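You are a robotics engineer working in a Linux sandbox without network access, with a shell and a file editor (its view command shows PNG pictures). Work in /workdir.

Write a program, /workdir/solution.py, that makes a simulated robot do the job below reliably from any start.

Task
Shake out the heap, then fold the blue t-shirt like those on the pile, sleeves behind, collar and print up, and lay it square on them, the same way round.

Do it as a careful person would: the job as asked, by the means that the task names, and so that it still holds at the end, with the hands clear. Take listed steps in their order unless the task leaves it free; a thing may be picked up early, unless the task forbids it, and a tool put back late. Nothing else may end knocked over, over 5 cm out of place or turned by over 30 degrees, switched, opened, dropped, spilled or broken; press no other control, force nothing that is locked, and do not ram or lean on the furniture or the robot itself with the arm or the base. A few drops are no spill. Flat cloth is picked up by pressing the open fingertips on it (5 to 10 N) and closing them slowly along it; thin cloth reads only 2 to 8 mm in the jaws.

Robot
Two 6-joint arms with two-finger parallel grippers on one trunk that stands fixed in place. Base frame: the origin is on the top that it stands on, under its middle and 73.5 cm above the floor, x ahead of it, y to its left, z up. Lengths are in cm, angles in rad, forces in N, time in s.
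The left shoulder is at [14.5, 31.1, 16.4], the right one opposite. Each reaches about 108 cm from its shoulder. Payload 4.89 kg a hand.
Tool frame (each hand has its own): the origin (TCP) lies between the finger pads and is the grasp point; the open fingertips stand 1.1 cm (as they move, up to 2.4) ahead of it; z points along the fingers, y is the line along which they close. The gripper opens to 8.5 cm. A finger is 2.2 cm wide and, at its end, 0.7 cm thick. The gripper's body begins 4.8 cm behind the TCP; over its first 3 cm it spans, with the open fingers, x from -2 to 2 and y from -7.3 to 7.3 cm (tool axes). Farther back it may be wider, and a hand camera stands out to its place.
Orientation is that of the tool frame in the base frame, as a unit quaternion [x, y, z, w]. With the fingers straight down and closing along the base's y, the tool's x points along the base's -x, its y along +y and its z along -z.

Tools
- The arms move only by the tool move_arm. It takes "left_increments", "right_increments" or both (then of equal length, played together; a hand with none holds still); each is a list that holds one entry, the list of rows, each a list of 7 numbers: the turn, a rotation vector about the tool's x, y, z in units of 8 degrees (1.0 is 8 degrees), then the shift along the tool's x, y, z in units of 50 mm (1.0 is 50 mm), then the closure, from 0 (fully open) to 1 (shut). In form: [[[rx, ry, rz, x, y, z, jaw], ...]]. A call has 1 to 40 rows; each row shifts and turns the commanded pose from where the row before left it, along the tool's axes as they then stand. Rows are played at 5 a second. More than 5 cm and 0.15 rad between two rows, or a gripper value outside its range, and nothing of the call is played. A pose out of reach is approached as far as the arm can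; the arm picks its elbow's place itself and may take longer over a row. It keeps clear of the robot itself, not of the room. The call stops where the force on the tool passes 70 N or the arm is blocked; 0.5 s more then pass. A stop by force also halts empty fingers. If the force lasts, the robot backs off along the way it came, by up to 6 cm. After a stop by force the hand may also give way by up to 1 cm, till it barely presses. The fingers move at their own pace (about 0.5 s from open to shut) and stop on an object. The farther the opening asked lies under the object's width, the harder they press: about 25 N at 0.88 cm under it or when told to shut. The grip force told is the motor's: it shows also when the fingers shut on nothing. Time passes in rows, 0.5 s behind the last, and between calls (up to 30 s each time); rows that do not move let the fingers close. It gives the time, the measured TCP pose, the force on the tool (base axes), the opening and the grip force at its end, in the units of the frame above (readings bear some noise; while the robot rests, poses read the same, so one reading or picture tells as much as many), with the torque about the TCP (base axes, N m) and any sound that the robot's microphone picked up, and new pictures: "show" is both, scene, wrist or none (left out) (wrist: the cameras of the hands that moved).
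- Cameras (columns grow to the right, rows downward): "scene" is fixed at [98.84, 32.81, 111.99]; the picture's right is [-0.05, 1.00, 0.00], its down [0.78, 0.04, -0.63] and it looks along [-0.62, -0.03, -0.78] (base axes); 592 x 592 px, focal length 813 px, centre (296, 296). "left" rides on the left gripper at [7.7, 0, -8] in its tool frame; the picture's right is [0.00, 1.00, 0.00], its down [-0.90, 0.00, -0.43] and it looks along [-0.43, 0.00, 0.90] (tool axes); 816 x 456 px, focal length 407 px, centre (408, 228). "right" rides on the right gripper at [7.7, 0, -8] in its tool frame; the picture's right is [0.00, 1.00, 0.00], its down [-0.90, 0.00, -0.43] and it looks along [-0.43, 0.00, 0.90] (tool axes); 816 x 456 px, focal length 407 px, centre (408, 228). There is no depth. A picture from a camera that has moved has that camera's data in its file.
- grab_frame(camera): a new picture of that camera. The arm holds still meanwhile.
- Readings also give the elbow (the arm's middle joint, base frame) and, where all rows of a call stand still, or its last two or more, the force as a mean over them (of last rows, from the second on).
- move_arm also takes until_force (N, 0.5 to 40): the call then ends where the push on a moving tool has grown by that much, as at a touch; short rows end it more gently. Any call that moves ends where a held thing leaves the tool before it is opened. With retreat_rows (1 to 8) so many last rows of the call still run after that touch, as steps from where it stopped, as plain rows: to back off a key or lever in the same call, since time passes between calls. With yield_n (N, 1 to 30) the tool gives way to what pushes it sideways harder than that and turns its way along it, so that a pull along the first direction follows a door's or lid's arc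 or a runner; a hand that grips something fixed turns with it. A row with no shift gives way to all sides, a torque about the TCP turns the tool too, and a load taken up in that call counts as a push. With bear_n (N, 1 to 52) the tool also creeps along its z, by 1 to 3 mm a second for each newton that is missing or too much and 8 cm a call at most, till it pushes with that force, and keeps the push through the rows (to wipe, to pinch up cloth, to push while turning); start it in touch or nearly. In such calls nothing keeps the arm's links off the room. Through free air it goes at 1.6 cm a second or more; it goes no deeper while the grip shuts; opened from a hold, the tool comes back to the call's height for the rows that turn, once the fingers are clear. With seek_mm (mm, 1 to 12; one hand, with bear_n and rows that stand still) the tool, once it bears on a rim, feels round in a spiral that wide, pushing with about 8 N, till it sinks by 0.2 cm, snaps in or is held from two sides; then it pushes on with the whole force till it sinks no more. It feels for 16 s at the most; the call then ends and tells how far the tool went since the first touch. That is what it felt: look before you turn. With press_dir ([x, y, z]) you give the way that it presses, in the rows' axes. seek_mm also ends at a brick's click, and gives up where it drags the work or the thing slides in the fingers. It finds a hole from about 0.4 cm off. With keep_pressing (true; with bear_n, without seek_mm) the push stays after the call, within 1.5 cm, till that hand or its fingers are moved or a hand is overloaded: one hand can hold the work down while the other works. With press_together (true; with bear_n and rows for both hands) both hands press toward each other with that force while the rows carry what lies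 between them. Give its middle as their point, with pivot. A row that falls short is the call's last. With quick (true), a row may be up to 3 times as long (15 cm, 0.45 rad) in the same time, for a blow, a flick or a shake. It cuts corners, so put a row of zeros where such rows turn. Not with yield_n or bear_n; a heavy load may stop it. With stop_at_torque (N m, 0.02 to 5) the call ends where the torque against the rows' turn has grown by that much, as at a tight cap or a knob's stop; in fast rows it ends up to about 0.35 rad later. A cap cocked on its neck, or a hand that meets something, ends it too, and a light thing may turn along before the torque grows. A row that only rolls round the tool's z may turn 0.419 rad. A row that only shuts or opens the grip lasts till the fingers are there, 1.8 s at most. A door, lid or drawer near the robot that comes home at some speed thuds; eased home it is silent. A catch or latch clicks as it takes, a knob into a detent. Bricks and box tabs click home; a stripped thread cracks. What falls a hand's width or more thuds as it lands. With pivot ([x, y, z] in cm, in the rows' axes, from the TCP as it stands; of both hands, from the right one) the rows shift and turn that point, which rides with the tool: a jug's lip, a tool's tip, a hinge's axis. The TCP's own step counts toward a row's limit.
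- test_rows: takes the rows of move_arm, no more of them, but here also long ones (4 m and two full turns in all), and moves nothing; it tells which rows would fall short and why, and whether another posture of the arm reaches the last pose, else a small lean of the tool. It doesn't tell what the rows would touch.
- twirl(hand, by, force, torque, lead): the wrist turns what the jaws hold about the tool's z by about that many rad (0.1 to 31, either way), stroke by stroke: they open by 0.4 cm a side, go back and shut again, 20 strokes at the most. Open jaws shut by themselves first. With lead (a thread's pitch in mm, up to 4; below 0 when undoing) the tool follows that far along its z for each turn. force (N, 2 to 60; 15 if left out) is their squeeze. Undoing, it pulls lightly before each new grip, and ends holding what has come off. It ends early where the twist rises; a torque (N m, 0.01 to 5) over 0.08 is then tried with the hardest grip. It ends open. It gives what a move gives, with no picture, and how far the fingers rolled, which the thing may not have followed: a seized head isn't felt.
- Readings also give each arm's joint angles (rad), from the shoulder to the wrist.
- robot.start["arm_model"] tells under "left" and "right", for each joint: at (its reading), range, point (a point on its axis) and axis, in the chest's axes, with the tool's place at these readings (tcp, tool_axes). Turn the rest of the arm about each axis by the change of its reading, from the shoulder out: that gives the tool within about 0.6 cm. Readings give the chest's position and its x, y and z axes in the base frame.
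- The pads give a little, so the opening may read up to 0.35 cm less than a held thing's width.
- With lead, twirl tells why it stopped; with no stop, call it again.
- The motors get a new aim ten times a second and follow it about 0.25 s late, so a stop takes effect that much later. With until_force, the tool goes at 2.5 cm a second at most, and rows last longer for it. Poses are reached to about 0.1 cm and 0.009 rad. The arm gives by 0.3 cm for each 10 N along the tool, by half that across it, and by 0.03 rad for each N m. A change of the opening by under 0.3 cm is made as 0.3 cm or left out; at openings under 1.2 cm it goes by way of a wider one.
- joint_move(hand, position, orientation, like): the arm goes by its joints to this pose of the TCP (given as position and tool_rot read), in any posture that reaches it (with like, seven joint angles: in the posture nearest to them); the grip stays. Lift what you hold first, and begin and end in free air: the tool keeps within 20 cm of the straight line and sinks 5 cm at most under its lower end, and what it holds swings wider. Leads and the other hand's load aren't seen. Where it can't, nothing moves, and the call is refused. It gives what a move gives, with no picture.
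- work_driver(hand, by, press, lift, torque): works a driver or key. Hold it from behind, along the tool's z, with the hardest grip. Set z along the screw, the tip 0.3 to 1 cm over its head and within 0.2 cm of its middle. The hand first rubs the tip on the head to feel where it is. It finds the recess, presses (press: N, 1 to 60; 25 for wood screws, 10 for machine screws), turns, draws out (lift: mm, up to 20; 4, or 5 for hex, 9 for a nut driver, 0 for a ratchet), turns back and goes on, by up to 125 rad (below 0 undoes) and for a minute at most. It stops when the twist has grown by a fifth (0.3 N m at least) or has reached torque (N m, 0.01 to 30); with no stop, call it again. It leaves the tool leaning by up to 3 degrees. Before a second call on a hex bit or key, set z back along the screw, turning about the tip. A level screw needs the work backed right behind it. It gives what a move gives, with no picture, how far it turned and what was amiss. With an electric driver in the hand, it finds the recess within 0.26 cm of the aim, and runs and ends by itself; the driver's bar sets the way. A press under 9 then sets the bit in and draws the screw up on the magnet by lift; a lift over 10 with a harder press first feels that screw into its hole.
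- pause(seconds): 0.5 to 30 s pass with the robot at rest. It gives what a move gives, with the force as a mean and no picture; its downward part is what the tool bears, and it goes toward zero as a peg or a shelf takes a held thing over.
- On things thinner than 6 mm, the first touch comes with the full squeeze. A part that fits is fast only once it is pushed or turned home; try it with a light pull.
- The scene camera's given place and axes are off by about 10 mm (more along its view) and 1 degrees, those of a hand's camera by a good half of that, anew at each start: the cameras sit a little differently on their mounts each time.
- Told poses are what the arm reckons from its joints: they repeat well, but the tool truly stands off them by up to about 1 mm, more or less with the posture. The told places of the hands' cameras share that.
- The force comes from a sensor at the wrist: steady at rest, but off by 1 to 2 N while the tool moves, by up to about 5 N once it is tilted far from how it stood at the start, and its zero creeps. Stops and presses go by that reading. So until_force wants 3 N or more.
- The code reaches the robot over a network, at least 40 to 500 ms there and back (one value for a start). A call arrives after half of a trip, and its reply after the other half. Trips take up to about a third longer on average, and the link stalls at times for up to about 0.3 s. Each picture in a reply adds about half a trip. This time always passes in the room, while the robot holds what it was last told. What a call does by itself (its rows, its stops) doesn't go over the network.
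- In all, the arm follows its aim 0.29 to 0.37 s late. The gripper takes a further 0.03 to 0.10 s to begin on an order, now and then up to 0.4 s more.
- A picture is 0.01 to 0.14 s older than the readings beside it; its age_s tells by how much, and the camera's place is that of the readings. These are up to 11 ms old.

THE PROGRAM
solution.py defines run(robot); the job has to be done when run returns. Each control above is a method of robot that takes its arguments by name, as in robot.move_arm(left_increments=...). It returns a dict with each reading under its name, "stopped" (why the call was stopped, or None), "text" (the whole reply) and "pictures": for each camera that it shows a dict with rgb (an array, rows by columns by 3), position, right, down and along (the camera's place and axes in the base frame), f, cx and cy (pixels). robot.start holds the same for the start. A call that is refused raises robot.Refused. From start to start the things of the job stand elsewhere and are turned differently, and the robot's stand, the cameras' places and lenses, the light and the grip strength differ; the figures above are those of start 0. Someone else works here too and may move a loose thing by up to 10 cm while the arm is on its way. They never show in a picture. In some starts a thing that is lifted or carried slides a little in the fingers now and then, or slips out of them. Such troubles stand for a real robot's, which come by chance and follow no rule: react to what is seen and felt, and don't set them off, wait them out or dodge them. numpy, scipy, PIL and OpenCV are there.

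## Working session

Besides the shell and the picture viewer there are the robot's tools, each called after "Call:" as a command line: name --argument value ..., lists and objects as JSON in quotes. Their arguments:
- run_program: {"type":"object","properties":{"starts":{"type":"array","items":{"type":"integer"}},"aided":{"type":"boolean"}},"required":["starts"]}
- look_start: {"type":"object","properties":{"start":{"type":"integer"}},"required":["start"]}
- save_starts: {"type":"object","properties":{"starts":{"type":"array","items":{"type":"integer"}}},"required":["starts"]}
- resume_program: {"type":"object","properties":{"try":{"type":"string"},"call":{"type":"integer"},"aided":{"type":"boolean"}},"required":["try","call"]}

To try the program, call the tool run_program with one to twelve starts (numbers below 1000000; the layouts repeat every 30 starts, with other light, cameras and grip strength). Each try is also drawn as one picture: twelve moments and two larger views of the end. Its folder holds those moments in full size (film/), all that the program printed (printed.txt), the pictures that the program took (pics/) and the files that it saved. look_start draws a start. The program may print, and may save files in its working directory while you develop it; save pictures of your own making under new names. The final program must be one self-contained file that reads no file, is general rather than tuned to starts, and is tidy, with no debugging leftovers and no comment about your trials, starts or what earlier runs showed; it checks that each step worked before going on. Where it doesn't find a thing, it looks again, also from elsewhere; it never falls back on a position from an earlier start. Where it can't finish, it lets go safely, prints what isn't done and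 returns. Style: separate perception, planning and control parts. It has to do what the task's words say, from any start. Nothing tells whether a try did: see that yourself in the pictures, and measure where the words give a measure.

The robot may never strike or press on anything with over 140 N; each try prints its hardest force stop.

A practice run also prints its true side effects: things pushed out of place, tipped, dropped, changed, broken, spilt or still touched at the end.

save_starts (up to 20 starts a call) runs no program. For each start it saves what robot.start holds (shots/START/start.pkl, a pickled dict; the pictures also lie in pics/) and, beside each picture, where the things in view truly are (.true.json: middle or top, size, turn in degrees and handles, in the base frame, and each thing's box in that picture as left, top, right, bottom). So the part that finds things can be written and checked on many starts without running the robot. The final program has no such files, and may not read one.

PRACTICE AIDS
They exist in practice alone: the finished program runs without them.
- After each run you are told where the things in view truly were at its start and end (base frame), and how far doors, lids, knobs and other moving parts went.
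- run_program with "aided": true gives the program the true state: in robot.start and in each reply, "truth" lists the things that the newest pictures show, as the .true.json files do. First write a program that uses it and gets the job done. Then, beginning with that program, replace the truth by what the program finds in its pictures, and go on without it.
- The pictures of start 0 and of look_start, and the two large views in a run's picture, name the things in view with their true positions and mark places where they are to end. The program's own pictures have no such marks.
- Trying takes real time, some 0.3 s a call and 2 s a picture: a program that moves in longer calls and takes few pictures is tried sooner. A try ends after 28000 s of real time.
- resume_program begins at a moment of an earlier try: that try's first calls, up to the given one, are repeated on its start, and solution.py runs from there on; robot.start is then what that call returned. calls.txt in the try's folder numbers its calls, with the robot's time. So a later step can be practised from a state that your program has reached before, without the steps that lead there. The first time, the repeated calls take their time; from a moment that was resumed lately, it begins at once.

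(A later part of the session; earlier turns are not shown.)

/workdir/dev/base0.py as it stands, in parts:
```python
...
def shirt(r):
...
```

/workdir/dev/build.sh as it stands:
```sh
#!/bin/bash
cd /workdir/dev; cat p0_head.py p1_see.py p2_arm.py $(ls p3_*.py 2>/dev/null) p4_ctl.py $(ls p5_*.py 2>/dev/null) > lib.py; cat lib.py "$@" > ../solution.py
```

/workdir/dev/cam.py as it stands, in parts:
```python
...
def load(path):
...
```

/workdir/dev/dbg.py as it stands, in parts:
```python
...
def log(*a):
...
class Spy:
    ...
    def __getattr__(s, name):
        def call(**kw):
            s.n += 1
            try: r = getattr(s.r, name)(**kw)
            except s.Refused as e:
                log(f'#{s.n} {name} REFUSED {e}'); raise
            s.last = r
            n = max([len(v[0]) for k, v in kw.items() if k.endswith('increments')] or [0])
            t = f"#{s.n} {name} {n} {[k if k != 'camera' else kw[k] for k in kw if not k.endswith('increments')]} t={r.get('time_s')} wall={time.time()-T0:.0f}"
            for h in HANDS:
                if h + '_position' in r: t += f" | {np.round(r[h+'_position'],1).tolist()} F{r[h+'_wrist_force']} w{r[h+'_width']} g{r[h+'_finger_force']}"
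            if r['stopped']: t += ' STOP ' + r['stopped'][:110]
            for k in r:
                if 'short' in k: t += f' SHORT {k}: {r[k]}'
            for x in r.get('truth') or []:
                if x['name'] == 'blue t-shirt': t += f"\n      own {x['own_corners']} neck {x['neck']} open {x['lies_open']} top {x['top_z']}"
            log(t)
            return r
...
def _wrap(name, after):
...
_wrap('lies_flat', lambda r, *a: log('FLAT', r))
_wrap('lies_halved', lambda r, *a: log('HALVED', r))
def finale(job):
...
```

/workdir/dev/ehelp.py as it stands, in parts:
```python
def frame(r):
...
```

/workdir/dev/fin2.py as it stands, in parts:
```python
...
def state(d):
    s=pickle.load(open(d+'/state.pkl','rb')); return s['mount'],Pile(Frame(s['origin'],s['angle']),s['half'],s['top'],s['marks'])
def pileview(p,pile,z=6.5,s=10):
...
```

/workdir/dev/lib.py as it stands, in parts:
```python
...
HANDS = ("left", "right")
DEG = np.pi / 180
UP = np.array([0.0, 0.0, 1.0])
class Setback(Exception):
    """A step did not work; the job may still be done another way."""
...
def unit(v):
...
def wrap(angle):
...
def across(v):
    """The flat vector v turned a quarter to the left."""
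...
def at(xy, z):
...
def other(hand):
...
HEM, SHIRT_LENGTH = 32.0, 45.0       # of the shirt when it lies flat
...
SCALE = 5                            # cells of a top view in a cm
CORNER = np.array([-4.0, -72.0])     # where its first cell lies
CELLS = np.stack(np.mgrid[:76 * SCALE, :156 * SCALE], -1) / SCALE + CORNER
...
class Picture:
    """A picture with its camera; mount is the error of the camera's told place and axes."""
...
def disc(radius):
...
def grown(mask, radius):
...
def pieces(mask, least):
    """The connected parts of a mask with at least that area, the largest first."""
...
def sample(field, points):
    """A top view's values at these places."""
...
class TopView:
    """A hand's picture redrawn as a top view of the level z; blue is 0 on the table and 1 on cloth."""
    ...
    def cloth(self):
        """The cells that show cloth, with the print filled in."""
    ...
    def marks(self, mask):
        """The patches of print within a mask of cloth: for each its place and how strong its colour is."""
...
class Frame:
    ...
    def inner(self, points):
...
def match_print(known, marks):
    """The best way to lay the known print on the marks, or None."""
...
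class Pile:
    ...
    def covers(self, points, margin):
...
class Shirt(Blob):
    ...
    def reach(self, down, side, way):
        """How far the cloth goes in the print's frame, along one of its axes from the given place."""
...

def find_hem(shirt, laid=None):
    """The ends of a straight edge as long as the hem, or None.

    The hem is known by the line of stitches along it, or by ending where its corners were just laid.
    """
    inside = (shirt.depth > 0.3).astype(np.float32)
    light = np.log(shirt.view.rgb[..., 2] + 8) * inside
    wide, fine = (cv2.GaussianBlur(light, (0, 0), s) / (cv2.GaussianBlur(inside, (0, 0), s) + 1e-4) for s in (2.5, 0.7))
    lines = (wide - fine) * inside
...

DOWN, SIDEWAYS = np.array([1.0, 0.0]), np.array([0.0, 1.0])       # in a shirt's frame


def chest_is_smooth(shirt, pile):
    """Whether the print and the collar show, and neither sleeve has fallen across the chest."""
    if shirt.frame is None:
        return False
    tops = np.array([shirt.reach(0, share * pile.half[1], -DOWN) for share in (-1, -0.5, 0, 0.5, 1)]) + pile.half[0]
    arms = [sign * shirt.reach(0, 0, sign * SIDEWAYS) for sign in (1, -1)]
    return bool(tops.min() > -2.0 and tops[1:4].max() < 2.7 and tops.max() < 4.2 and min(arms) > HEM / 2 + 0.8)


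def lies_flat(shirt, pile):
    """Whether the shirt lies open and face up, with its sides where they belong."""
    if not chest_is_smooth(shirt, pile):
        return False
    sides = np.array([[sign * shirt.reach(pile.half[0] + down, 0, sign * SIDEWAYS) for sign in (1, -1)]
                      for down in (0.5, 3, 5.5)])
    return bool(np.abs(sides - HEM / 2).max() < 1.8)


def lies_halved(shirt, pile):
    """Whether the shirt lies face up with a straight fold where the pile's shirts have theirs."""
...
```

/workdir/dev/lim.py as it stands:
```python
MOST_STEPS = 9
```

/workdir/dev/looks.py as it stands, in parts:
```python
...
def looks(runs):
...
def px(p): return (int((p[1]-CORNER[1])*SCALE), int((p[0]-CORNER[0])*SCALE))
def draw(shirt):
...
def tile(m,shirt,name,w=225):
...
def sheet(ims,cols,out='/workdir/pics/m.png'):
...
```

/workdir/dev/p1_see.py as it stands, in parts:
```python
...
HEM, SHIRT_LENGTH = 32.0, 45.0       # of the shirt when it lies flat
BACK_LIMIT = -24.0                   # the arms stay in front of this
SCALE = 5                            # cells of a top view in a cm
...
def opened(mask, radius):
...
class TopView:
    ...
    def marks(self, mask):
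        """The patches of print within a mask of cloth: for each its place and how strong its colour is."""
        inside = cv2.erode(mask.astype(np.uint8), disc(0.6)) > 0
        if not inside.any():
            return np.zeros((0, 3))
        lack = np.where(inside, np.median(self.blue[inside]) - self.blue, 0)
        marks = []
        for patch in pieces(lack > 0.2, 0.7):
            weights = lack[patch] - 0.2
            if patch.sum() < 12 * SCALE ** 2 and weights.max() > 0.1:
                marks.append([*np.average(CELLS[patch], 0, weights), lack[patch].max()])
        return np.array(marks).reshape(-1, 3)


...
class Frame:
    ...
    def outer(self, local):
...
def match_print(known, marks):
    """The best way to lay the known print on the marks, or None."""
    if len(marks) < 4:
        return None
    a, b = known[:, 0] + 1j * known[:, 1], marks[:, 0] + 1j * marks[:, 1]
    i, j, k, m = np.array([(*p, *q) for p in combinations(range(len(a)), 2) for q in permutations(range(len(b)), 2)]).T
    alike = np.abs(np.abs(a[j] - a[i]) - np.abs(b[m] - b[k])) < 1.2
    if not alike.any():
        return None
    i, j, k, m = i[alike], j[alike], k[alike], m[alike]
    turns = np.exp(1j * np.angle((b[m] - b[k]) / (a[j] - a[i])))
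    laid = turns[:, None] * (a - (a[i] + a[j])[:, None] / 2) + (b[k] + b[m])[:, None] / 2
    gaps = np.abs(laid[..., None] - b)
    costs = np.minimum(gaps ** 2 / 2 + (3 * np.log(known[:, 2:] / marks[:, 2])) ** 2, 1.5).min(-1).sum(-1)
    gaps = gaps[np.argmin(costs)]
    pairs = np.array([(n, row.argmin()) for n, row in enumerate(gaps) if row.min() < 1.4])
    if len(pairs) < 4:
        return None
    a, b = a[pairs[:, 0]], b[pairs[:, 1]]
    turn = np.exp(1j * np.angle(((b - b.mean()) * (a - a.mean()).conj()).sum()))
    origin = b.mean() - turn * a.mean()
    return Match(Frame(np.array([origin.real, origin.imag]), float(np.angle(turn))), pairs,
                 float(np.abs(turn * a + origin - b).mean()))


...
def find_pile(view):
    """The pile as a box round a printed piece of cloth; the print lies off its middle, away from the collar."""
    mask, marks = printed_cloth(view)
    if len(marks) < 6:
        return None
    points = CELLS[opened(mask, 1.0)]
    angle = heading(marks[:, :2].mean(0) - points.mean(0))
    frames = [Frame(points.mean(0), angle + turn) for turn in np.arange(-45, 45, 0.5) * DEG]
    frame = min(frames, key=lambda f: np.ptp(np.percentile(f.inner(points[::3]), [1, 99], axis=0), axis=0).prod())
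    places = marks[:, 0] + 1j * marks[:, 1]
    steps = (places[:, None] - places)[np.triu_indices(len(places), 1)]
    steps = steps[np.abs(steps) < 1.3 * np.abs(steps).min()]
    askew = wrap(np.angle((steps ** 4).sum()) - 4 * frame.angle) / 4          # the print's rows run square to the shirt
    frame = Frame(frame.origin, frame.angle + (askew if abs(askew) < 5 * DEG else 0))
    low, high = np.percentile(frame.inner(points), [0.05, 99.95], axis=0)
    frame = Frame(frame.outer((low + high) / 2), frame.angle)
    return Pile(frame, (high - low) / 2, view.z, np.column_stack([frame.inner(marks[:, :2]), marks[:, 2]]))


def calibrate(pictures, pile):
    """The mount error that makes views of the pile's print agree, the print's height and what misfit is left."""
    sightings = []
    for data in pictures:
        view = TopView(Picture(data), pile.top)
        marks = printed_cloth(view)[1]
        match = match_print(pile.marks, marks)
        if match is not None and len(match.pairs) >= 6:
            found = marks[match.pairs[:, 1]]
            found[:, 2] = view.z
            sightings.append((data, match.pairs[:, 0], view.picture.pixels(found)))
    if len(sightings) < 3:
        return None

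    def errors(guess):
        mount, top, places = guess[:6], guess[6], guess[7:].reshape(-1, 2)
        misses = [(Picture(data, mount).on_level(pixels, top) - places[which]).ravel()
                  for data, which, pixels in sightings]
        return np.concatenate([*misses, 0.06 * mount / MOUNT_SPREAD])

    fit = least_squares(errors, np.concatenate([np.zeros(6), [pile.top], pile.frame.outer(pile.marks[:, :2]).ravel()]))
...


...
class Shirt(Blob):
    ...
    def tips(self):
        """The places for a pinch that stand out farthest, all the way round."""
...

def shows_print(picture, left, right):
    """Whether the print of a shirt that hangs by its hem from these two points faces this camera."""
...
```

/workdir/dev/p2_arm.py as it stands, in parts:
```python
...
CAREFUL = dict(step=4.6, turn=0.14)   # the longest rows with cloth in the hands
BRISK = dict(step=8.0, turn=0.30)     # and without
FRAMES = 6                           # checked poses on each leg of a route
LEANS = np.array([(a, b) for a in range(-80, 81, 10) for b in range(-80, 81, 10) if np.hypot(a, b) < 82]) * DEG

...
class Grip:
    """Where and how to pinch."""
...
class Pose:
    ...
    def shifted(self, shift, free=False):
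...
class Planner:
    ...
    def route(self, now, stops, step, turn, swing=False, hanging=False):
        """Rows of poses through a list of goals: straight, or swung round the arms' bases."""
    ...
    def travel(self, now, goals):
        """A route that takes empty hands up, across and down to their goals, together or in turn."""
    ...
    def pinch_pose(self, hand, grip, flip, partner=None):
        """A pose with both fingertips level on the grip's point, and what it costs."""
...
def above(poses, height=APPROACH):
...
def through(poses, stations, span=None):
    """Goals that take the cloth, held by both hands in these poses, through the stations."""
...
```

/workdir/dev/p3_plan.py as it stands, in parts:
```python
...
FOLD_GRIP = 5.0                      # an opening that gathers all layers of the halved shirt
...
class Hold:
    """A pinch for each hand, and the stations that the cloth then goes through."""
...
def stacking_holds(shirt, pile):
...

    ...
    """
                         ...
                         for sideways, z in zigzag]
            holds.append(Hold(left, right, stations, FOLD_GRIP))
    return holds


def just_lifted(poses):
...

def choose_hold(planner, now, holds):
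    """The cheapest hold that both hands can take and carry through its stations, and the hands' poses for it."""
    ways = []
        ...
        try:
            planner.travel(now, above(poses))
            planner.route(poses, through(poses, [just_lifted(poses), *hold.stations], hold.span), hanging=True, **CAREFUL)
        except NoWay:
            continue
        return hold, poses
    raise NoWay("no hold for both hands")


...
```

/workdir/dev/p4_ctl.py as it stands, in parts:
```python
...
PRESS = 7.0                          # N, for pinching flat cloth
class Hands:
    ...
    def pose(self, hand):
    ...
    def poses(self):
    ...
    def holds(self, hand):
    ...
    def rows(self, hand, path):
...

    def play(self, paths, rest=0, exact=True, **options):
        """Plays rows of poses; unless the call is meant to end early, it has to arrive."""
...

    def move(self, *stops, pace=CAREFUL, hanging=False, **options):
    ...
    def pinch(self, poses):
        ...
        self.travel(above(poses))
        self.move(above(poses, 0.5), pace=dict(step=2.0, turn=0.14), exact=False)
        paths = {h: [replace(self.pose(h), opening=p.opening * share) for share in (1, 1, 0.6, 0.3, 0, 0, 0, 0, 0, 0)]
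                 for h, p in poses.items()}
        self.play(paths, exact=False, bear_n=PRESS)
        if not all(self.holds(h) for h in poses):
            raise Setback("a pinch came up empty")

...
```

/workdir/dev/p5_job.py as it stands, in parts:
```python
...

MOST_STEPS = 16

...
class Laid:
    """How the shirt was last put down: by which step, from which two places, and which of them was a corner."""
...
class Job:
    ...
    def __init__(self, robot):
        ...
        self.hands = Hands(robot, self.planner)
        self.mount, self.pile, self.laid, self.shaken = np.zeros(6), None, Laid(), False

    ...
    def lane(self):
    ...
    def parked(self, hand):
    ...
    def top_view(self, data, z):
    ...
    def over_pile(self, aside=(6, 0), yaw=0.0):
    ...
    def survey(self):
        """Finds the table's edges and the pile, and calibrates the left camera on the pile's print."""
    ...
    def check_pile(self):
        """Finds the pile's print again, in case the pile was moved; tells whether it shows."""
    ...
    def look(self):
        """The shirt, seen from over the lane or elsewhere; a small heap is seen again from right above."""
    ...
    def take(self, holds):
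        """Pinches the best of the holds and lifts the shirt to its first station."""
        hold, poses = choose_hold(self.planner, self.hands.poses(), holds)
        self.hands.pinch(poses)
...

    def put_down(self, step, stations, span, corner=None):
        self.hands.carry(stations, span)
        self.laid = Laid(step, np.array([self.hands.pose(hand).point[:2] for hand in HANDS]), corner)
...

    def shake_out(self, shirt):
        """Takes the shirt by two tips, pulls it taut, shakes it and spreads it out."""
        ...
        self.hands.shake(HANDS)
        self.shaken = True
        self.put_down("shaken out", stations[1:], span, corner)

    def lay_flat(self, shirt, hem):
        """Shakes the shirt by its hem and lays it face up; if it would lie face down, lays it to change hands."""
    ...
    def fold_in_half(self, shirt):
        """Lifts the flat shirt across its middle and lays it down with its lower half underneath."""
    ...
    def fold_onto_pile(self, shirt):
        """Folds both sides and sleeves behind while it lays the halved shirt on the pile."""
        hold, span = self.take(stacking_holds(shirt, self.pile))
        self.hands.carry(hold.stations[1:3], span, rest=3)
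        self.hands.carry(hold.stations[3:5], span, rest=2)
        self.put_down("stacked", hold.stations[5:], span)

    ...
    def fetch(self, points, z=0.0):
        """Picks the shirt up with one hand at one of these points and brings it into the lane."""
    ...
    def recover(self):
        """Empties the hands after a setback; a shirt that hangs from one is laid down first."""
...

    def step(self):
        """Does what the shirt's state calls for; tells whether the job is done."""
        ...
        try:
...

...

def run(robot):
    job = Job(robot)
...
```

View /workdir/pics/m.png

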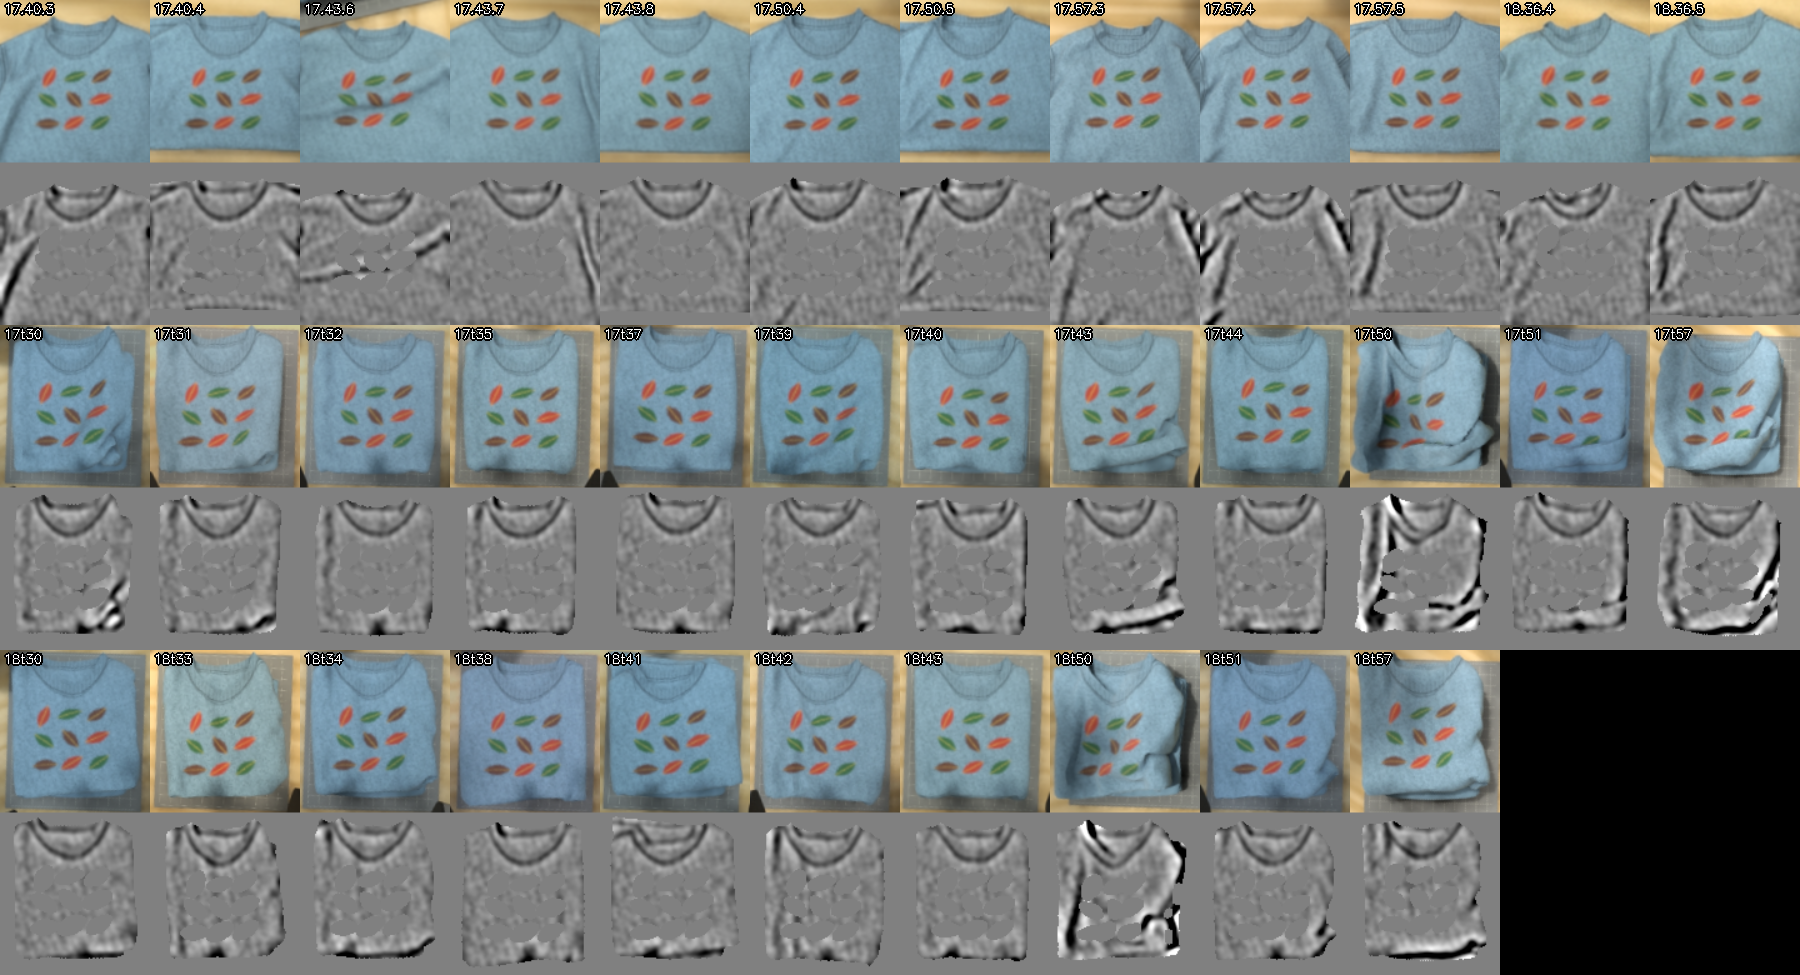

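```bash
cd /workdir/dev; python3 - <<'E'
s=open('p1_see.py').read()
a=s.index('def find_hem'); b=s.index('DOWN, SIDEWAYS =')
s=s[:a]+'''def dark_lines(view, mask, fine, wide):
    """How much darker each cell is than the cloth around it; fine and wide are the two scales compared."""
    weight = mask.astype(np.float32)
    light = np.log(view.rgb[..., 2] + 8) * weight
    near, around = (cv2.GaussianBlur(light, (0, 0), s * SCALE) / (cv2.GaussianBlur(weight, (0, 0), s * SCALE) + 1e-4)
                    for s in (fine, wide))
    return (around - near) * weight


def find_hem(shirt, room, by_shape):
    """The ends of a straight edge as long as the hem, or None.

    The hem is known by the line of stitches along it or, with by_shape, as a square end far from the print.
    """
    lines = dark_lines(shirt.view, shirt.depth > 0.3, 0.14, 0.5)
    grain = 1.5 * np.median(np.abs(lines[shirt.depth > 1]))
    contour = max(cv2.findContours(shirt.mask.astype(np.uint8), cv2.RETR_EXTERNAL, cv2.CHAIN_APPROX_NONE)[0], key=len)
    corners = cv2.approxPolyDP(contour, 0.7 * SCALE, True)[:, 0, ::-1] / SCALE + CORNER
    best, best_score = None, 0.0
    for a, b in permutations(corners[corners[:, 0] < room.front - 0.8], 2):
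        length, along = np.linalg.norm(b - a), unit(b - a)
        if not 0.75 * HEM < length < 1.1 * HEM:
            continue
        inward = across(along)
        grid = (a + np.arange(1.5, length - 1.5, 0.2)[:, None, None] * along
                + np.arange(-3.5, 3.5, 0.1)[:, None] * inward)
        covered = sample(shirt.depth, grid) > 0
        if covered[:, 0].any() or not covered[:, -1].all():
            continue
        edge = ndimage.gaussian_filter1d(grid[np.arange(len(grid)), covered.argmax(1)], 5, axis=0, mode="nearest")
        band = ndimage.uniform_filter1d(sample(lines, edge[:, None] + np.arange(0.8, 2.8, 0.1)[:, None] * inward), 10, 0)
        stitched = np.mean(band.max(1) > 2.5 * grain)
        widths = np.array([[(shirt.edge((a + b) / 2 + depth * inward, way) - corner) @ way
                            for corner, way in ((a, -along), (b, along))] for depth in (4, 8, 12)])
        square = np.abs(widths).max() < 3.2 and np.all((shirt.marks[:, :2] - a) @ inward > 15)
        if (stitched > 0.7 and length > 0.82 * HEM) or (square and by_shape):
            bulge = np.abs((edge - a) @ inward).mean()
            score = length * (1 + stitched + square) - 2 * np.abs(widths[0]).sum() - 2 * bulge
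            if score > best_score:
                best, best_score = (a, b), score
    return best


'''+s[b:]
a=s.index('def chest_is_smooth'); b=s.index('def lies_flat')
s=s[:a]+'''def creases(view, mask, frame, pile):
    """The area of creases and of loose edges on the chest, between the collar and the lower fold."""
    local = frame.inner(CELLS)
    plain = cv2.erode(mask.astype(np.uint8), disc(0.6)) > 0
    printed = (np.abs(local - pile.marks[:, :2].mean(0)) < np.ptp(pile.marks[:, :2], axis=0) / 2 + 2.5).all(-1)
    plain &= ~grown(printed & (view.blue < np.median(view.blue[plain]) - 0.13), 0.4)
    chest = (np.abs(local - [3.0, 0]) < pile.half - [4.2, 0.8]).all(-1)
    return sum(piece.sum() for piece in pieces(chest & (dark_lines(view, plain, 0.25, 1.0) > THRESH), 0.5)) / SCALE ** 2


THRESH = 0.06


def chest_is_smooth(shirt, pile):
    """Whether the print and the collar show, and neither sleeve has fallen across the chest."""
    if shirt.frame is None:
        return False
    tops = np.array([shirt.reach(0, share * pile.half[1], -DOWN) for share in (-1, -0.5, 0, 0.5, 1)]) + pile.half[0]
    arms = [sign * shirt.reach(0, 0, sign * SIDEWAYS) for sign in (1, -1)]
    return bool(tops.min() > -2.0 and tops[1:4].max() < 2.7 and tops.max() < 4.2 and min(arms) > HEM / 2 - 2.5)


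'''+s[b:]
open('p1_see.py','w').write(s)
E
bash build.sh; cat > /tmp/t6.py <<'E'
import sys; sys.path.insert(0,'/workdir/dev')
from looks import *
import lib
def cr(*a):
    o=[]
    for t in (0.045,0.06,0.08,0.12): lib.THRESH=t; o.append(round(float(creases(*a)),1))
    return o
ims=[]
for name,s,pile,room in looks(['017','018']):
    if s.frame is not None:
        c=cr(s.view,s.mask,s.frame,pile)
        if c[0]>1 or not (lies_flat(s,pile) or lies_halved(s,pile)): print(name,lies_flat(s,pile),lies_halved(s,pile),c)
    h=find_hem(s,room,True)
    if lies_flat(s,pile) or lies_halved(s,pile) or s.area<420:
        if h: print('HEM?',name)
        continue
    m=draw(s)
    if h: cv2.line(m,px(h[0]),px(h[1]),(255,0,255) if find_hem(s,room,False) else (255,255,0),2)
    ims.append(tile(m,s,name,150))
sheet(ims,12)
for d in sorted(glob.glob('runs/01[78]_start*')):
    if d[-2:] in ('36','45'): continue
    mount,pile=state(d); v=TopView(Picture(load(sorted(glob.glob(d+'/pics/*_left.png'))[-2]),mount),pile.top+1.8)
    mask=pieces(v.cloth()&pile.covers(CELLS,6),100)[0]; m=match_print(pile.marks,v.marks(mask))
    print(d[6:8]+d[-3:],cr(v,mask,m.frame,pile),end='; ')
E
cd ..; python3 /tmp/t6.py
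```

```text
17.40.3 True False [2.4, 1.6, 0.7, 0.0]
17.43.6 True False [5.9, 3.8, 1.4, 0.0]
17.50.5 False True [1.4, 0.6, 0.0, 0.0]
17.57.3 False False [0.0, 0.0, 0.0, 0.0]
17.57.4 True False [3.6, 0.6, 0.0, 0.0]
17.57.5 False True [5.6, 3.1, 0.8, 0.0]
18.30.4 True False [1.2, 0.0, 0.0, 0.0]
18.41.4 True False [1.2, 0.0, 0.0, 0.0]
18.45.7 False False [0.0, 0.0, 0.0, 0.0]
17t30 [7.6, 5.2, 3.4, 1.6]; 17t31 [1.8, 1.8, 1.4, 0.5]; 17t32 [2.1, 0.8, 0.0, 0.0]; 17t35 [1.5, 0.7, 0.0, 0.0]; 17t37 [0.0, 0.0, 0.0, 0.0]; 17t39 [1.5, 0.0, 0.0, 0.0]; 17t40 [5.4, 3.6, 1.4, 0.0]; 17t43 [6.6, 4.6, 3.2, 2.0]; 17t44 [2.3, 1.5, 0.0, 0.0]; 17t50 [29.1, 24.6, 19.4, 11.0]; 17t51 [1.7, 0.5, 0.0, 0.0]; 17t57 [18.6, 15.1, 11.6, 8.1]; 18t30 [0.0, 0.0, 0.0, 0.0]; 18t33 [2.4, 0.6, 0.0, 0.0]; 18t34 [0.0, 0.0, 0.0, 0.0]; 18t38 [0.8, 0.0, 0.0, 0.0]; 18t41 [0.8, 0.5, 0.0, 0.0]; 18t42 [2.7, 0.0, 0.0, 0.0]; 18t43 [0.0, 0.0, 0.0, 0.0]; 18t50 [26.9, 23.4, 19.6, 14.1]; 18t51 [2.1, 1.8, 1.4, 0.8]; 18t57 [1.7, 0.8, 0.0, 0.0]; 
```

View /workdir/pics/m.png

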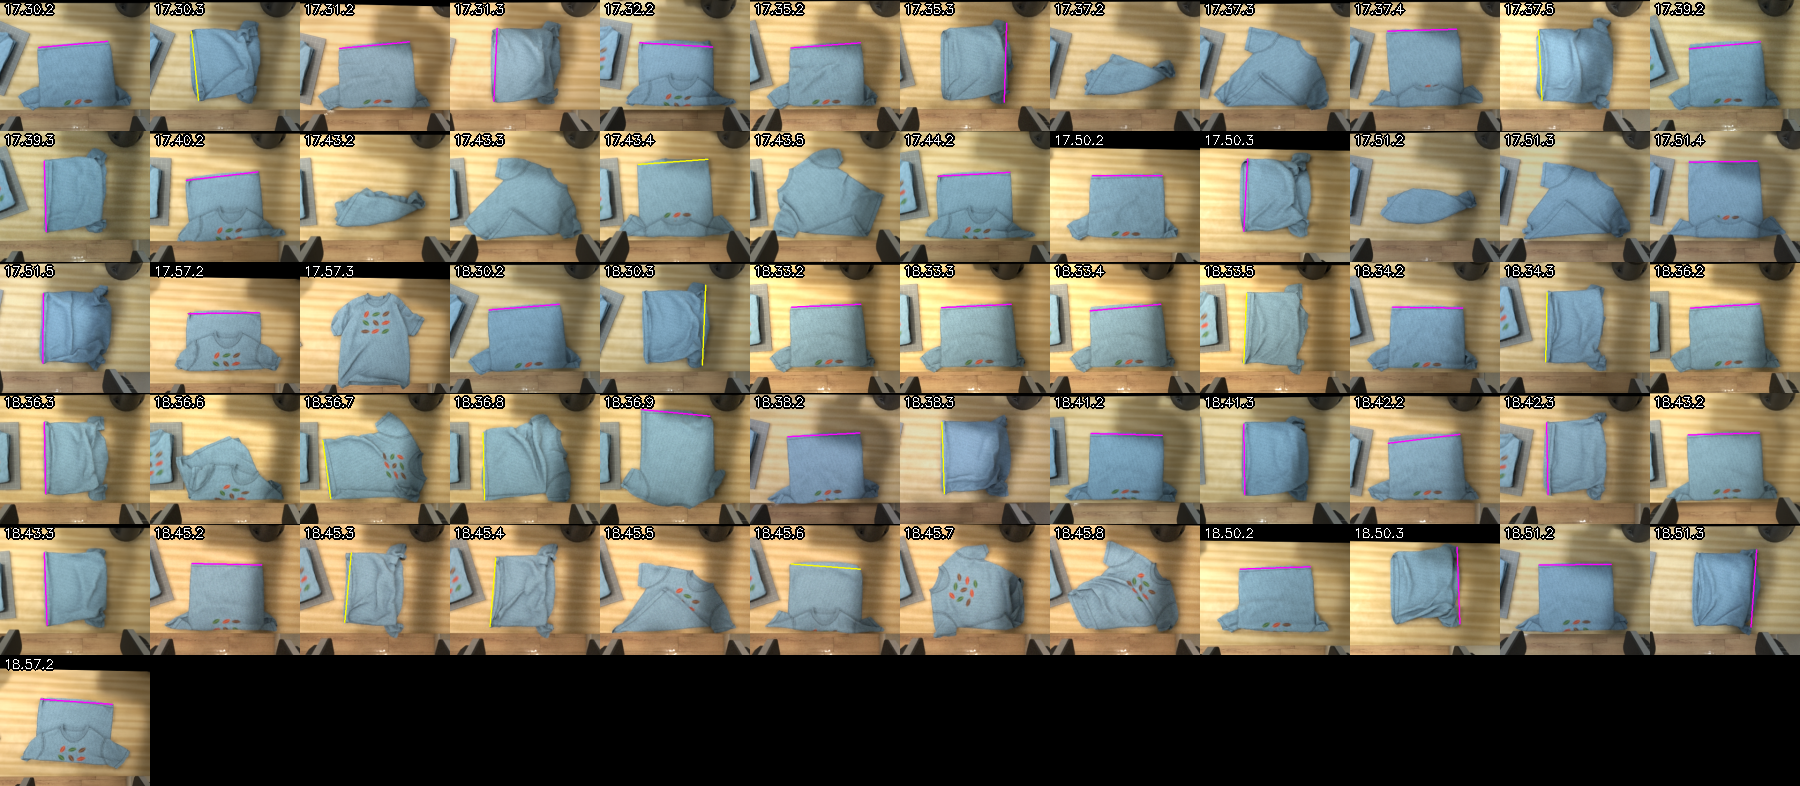

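```bash
cd /workdir/dev; python3 - <<'E'
def sub(f,*pairs):
    s=open(f).read()
    for a,b in pairs:
        assert s.count(a)==1,(f,a,s.count(a)); s=s.replace(a,b)
    open(f,'w').write(s)
sub('p1_see.py',
('def find_hem(shirt, room, by_shape):','def find_hem(shirt, room, by_shape=True, laid=None):'),
('''    The hem is known by the line of stitches along it or, with by_shape, as a square end far from the print.
''','''    The hem is known by the line of stitches along it, by ending where its corners were just laid or, with
    by_shape, as a square end far from the print.
'''),
('''        square = np.abs(widths).max() < 3.2 and np.all((shirt.marks[:, :2] - a) @ inward > 15)
        if (stitched > 0.7 and length > 0.82 * HEM) or (square and by_shape):
            bulge = np.abs((edge - a) @ inward).mean()
            score = length * (1 + stitched + square) - 2 * np.abs(widths[0]).sum() - 2 * bulge
''','''        square = np.abs(widths).max() < 3.2 and np.all((shirt.marks[:, :2] - a) @ inward > 15)
        known = laid is not None and np.linalg.norm(np.array([a, b])[:, None] - laid, axis=-1).min(0).max() < 5
        if known or (stitched > 0.7 and length > 0.82 * HEM) or (square and by_shape):
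            bulge = np.abs((edge - a) @ inward).mean()
            score = length * (2 + stitched + square + 2 * known) - 2 * np.abs(widths).sum() - 10 * bulge
'''),
('''for each its place and how strong its colour is."""''','''the place, strength of colour and area of each."""'''),
('''            return np.zeros((0, 3))''','''            return np.zeros((0, 4))'''),
('''lack[patch].max()])
        return np.array(marks).reshape(-1, 3)''','''lack[patch].max(), patch.sum() / SCALE ** 2])
        return np.array(marks).reshape(-1, 4)'''),
('known[:, 2:] / marks[:, 2]','known[:, 2:3] / marks[:, 2]'),
('np.column_stack([frame.inner(marks[:, :2]), marks[:, 2]])','np.column_stack([frame.inner(marks[:, :2]), marks[:, 2:]])'),
('''            found = marks[match.pairs[:, 1]]
            found[:, 2] = view.z
''','''            found = np.array([at(mark, view.z) for mark in marks[match.pairs[:, 1]]])
'''),
('> THRESH), 0.5)) / SCALE ** 2\n\n\nTHRESH = 0.06\n','> 0.08), 0.5)) / SCALE ** 2\n'),
('''    if shirt.frame is None:
        return False
    tops =''','''    if shirt.frame is None or creases(shirt.view, shirt.mask, shirt.frame, pile) > 4:
        return False
    tops ='''),
('''def shows_print(''','''def fault_on_pile(view, pile):
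    """What is wrong with the shirt that was laid on the pile, or None."""
    mask = max(pieces(opened(view.cloth(), 0.4), 100), key=lambda piece: pile.covers(CELLS[piece], 0).sum(), default=None)
    if mask is None:
        return "it does not show"
    if not pile.covers(CELLS[opened(mask, 0.8)], 2.2).all():
        return "it sticks out"
    marks = view.marks(mask)
    match = match_print(pile.marks, marks)
    if match is None or len(match.pairs) < len(pile.marks):
        return "its print does not show in full"
    shift = pile.frame.inner(match.frame.origin) + [PRINT_RISE, 0]
    if np.abs(shift).max() > 1.6 or abs(wrap(match.frame.angle - pile.frame.angle)) > 6 * DEG:
        return "it lies askew"
    sizes = marks[match.pairs[:, 1], 3] / pile.marks[match.pairs[:, 0], 3]
    if match.misfit > 0.35 or sizes.min() < 0.6 * np.median(sizes) or creases(view, mask, match.frame, pile) > 2.5:
        return "it is creased"
    return None


def shows_print('''),
('''BACK_LIMIT =''','''PRINT_RISE = 1.1                     # how much nearer to the collar end its print lies than the pile's
BACK_LIMIT ='''))
sub('p2_arm.py',('''BRISK = dict(step=8.0, turn=0.30)     # and without
''','''BRISK = dict(step=8.0, turn=0.30)     # and without
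GENTLE = dict(step=2.0, turn=0.10)    # and where nothing may swing or bump
'''))
sub('p3_plan.py',
('''def choose_hold(planner, now, holds):
    """The cheapest hold that both hands can take and carry through its stations, and the hands' poses for it."""''',
'''def choose_hold(planner, now, holds, can_play):
    """The cheapest hold that both hands can take and carry through its stations, and the hands' poses for it."""'''),
('''            planner.travel(now, above(poses))
            planner.route(poses, through(poses, [just_lifted(poses), *hold.stations], hold.span), hanging=True, **CAREFUL)
        except NoWay:
            continue
        return hold, poses
''','''            approach = planner.travel(now, above(poses))
            carry = planner.route(poses, through(poses, [just_lifted(poses), *hold.stations], hold.span),
                                  hanging=True, **CAREFUL)
        except NoWay:
            continue
        if can_play({hand: thinned(approach[hand], 13) + [poses[hand]] + thinned(carry[hand], 26) for hand in HANDS}):
            return hold, poses
'''),
('''def choose_hold(''','''def thinned(path, most):
    return [path[k] for k in np.unique(np.linspace(0, len(path) - 1, most).round().astype(int))]


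def choose_hold('''),
('holds.append(Hold(left, right, stations, FOLD_GRIP))','holds.append(Hold(left, right, stations, FOLD_GRIP, cost=0 if side == 1 else 4))'))
sub('p4_ctl.py',
('''    def play(self, paths''','''    def can_play(self, paths):
        """Whether the robot itself finds all rows of these paths within reach."""
        try:
            reply = self.robot.test_rows(**{f"{h}_increments": [self.rows(h, path)] for h, path in paths.items()})
        except self.robot.Refused:
            return True
        return "fall short" not in reply["text"]

    def play(self, paths'''),
("pace=dict(step=2.0, turn=0.14)","pace=GENTLE"),
('''        self.play(paths, exact=False, bear_n=PRESS)
''','''        self.play(paths, exact=False, bear_n=PRESS)
        self.play({h: [self.pose(h).shifted(UP * 0.6)] for h in poses}, rest=3, exact=False)
'''))
s=open('p5_job.py').read()
a=s.index('    def step(self):'); b=s.index('def run(robot)')
s=s[:a]+'''    def take_off_pile(self):
        """Brings the shirt back from the pile into the lane."""
        places = ((0, 0), (4, 0), (-4, 0), (0, 4), (0, -4))
        self.fetch([self.pile.frame.outer(place) for place in places], self.pile.top + 1)
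        self.check_pile()

    def step(self):
        """Does what the shirt's state calls for."""
        last = self.laid.step
        if last == "halved" and not self.check_pile():
            raise Setback("the pile does not show")
        shirt = None if last == "stacked" else self.look()
        if shirt is None:
            return self.take_off_pile()
        hem = find_hem(shirt, self.room, last not in ("laid flat", "halved"), self.laid.ends if last == "turned" else None)
        try:
            if last == "halved" and lies_halved(shirt, self.pile):
                self.fold_onto_pile(shirt)
            elif last == "laid flat" and lies_flat(shirt, self.pile):
                self.fold_in_half(shirt)
            elif hem:
                self.lay_flat(shirt, hem)
            else:
                self.shake_out(shirt)
        except NoWay:
            if any(self.hands.holds(hand) for hand in HANDS):
                raise
            self.fetch(sorted(shirt.tips(), key=lambda tip: -np.linalg.norm(tip - shirt.centre)))

    def work(self):
        self.survey()
        for steps_left in reversed(range(MOST_STEPS)):
            try:
                self.step()
            except Setback as setback:
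                print(f"setback: {setback}")
                self.recover()
                continue
            print(f"shirt {self.laid.step}")
            if self.laid.step == "stacked":
                fault = fault_on_pile(self.top_view(self.over_pile(), self.pile.top + 1.8), self.pile)
                if fault is None:
                    return
                if steps_left < STEPS_TO_REFOLD:
                    raise Setback(f"the shirt is on the pile, but {fault}")
                print(f"{fault}: folding it again")
        raise Setback("the shirt is not folded on the pile")


'''+s[b:]
open('p5_job.py','w').write(s)
sub('p5_job.py',('MOST_STEPS = 16','MOST_STEPS = 36\nSTEPS_TO_REFOLD = 12'),
("self.mount, self.pile, self.laid, self.shaken = np.zeros(6), None, Laid(), False","self.mount, self.pile, self.laid = np.zeros(6), None, Laid()"),
("        self.shaken = True\n        self.put_down","        self.put_down"),("        self.shaken = True\n",""),
("self.hands.poses(), holds)","self.hands.poses(), holds, self.hands.can_play)"),
('''    def put_down(self, step, stations, span, corner=None):
        self.hands.carry(stations, span)''','''    def put_down(self, step, stations, span, corner=None, pace=CAREFUL):
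        self.hands.carry(stations, span, pace=pace)'''),
('''        self.hands.carry(hold.stations[1:3], span, rest=3)
        self.hands.carry(hold.stations[3:5], span, rest=2)
        self.put_down("stacked", hold.stations[5:], span)''','''        self.hands.carry(hold.stations[1:3], span + 1, rest=10)
        self.hands.carry(hold.stations[3:5], span + 1, rest=2, pace=GENTLE)
        self.put_down("stacked", hold.stations[5:], span + 1, pace=GENTLE)'''))
s=open('fake.py').read()
s+='''    def test_rows(s, **kw):
        for v in kw.values(): assert len(v[0]) <= 40
        return dict(stopped=None, text='every row is in reach')
'''
open('fake.py','w').write(s)
sub('dbg.py',("            if r['stopped']:","            if name == 'test_rows': t = f\"#{s.n} test {r['text'][:130]}\"; r = dict(r)\n            if r['stopped']:"),
("            for k in r:\n                if 'short' in k: t += f' SHORT {k}: {r[k]}'","            for k in r:\n                if 'out of reach' in k: t += f' SHORT {k[:5]}: {r[k]}'"),
("if x['name'] == 'blue t-shirt': t +=","if x['name'] == 'blue t-shirt' and name == 'grab_frame': t +="),
("_wrap('lies_halved'","_wrap('fault_on_pile', lambda r, *a: log('FAULT', r))\n_wrap('lies_halved'"))
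sub('fin2.py',("s['top'],s['marks'])","s['top'],s['marks'] if s['marks'].shape[1]>3 else np.column_stack([s['marks'],np.ones(9)]))"))
E
cat > x3.py <<'E'


_finale = finale
def finale(job):
    _finale(job)
    if DRY or job.laid.step != 'stacked': return
    pile = job.pile; side = -np.sign(pile.frame.inner(job.laid.ends.mean(0))[1])
    for down in (5.5, -5.5):
        grip = Grip(at(pile.frame.outer([down, side*(pile.half[1]-2.0)]), pile.top+3.5), pile.frame.angle+np.pi/2, 0, 5.5)
        ways = []
        for h, flip in product(HANDS, (0, np.pi)):
            try: p, c = job.planner.pinch_pose(h, grip, flip, job.parked(other(h))); ways.append((c, h, p))
            except NoWay: pass
        _, h, p = min(ways, key=lambda w: w[0])
        job.hands.travel({h: p, other(h): job.parked(other(h))})
        job.hands.move({h: p.shifted(-UP*5.5)}, pace=dict(step=0.5, turn=0.1), exact=False, until_force=4)
        job.hands.move({h: p.shifted(UP*2)})
    job.hands.travel({h: job.parked(h)})
    _finale(job)
E
bash build.sh dbg.py lim.py x3.py; cd ..; sed -i 's/find_hem(s,room,True)/find_hem(s,room)/; s/^    for t in.*/    o.append(round(float(creases(*a)),1))/' /tmp/t6.py; python3 /tmp/t6.py | tail -3 | cut -c1-300; (python3 dev/dry.py 13 21 0 3 20 27 &  python3 dev/dry.py 4 6 8 11 12 15; wait)
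```

```text
17.57.3 False False [0.0]
18.45.7 False False [0.0]
17t30 [3.4]; 17t31 [1.4]; 17t32 [0.0]; 17t35 [0.0]; 17t37 [0.0]; 17t39 [0.0]; 17t40 [1.4]; 17t43 [3.2]; 17t44 [0.0]; 17t50 [19.4]; 17t51 [0.0]; 17t57 [11.6]; 18t30 [0.0]; 18t33 [0.0]; 18t34 [0.0]; 18t38 [0.0]; 18t41 [0.0]; 18t42 [0.0]; 18t43 [0.0]; 18t50 [19.6]; 18t51 [1.4]; 18t57 [0.0]; 
4 142 9 shirt shaken out | shirt turned | shirt laid flat | shirt halved | shirt stacked
6 142 9 shirt shaken out | shirt turned | shirt laid flat | shirt halved | shirt stacked
8 118 8 shirt shaken out | shirt laid flat | shirt halved | shirt stacked
11 119 8 shirt shaken out | shirt laid flat | shirt halved | shirt stacked
12 143 9 shirt shaken out | shirt turned | shirt laid flat | shirt halved | shirt stacked
15 121 8 shirt shaken out | shirt laid flat | shirt halved | shirt stacked
13 120 8 shirt shaken out | shirt laid flat | shirt halved | shirt stacked
21 119 8 shirt shaken out | shirt laid flat | shirt halved | shirt stacked
0 142 9 shirt shaken out | shirt turned | shirt laid flat | shirt halved | shirt stacked
3 144 10 shirt shaken out | shirt turned | shirt laid flat | shirt halved | shirt stacked
20 146 9 shirt shaken out | shirt turned | shirt laid flat | shirt halved | shirt stacked
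27 117 8 shirt shaken out | shirt laid flat | shirt halved | shirt stacked
```

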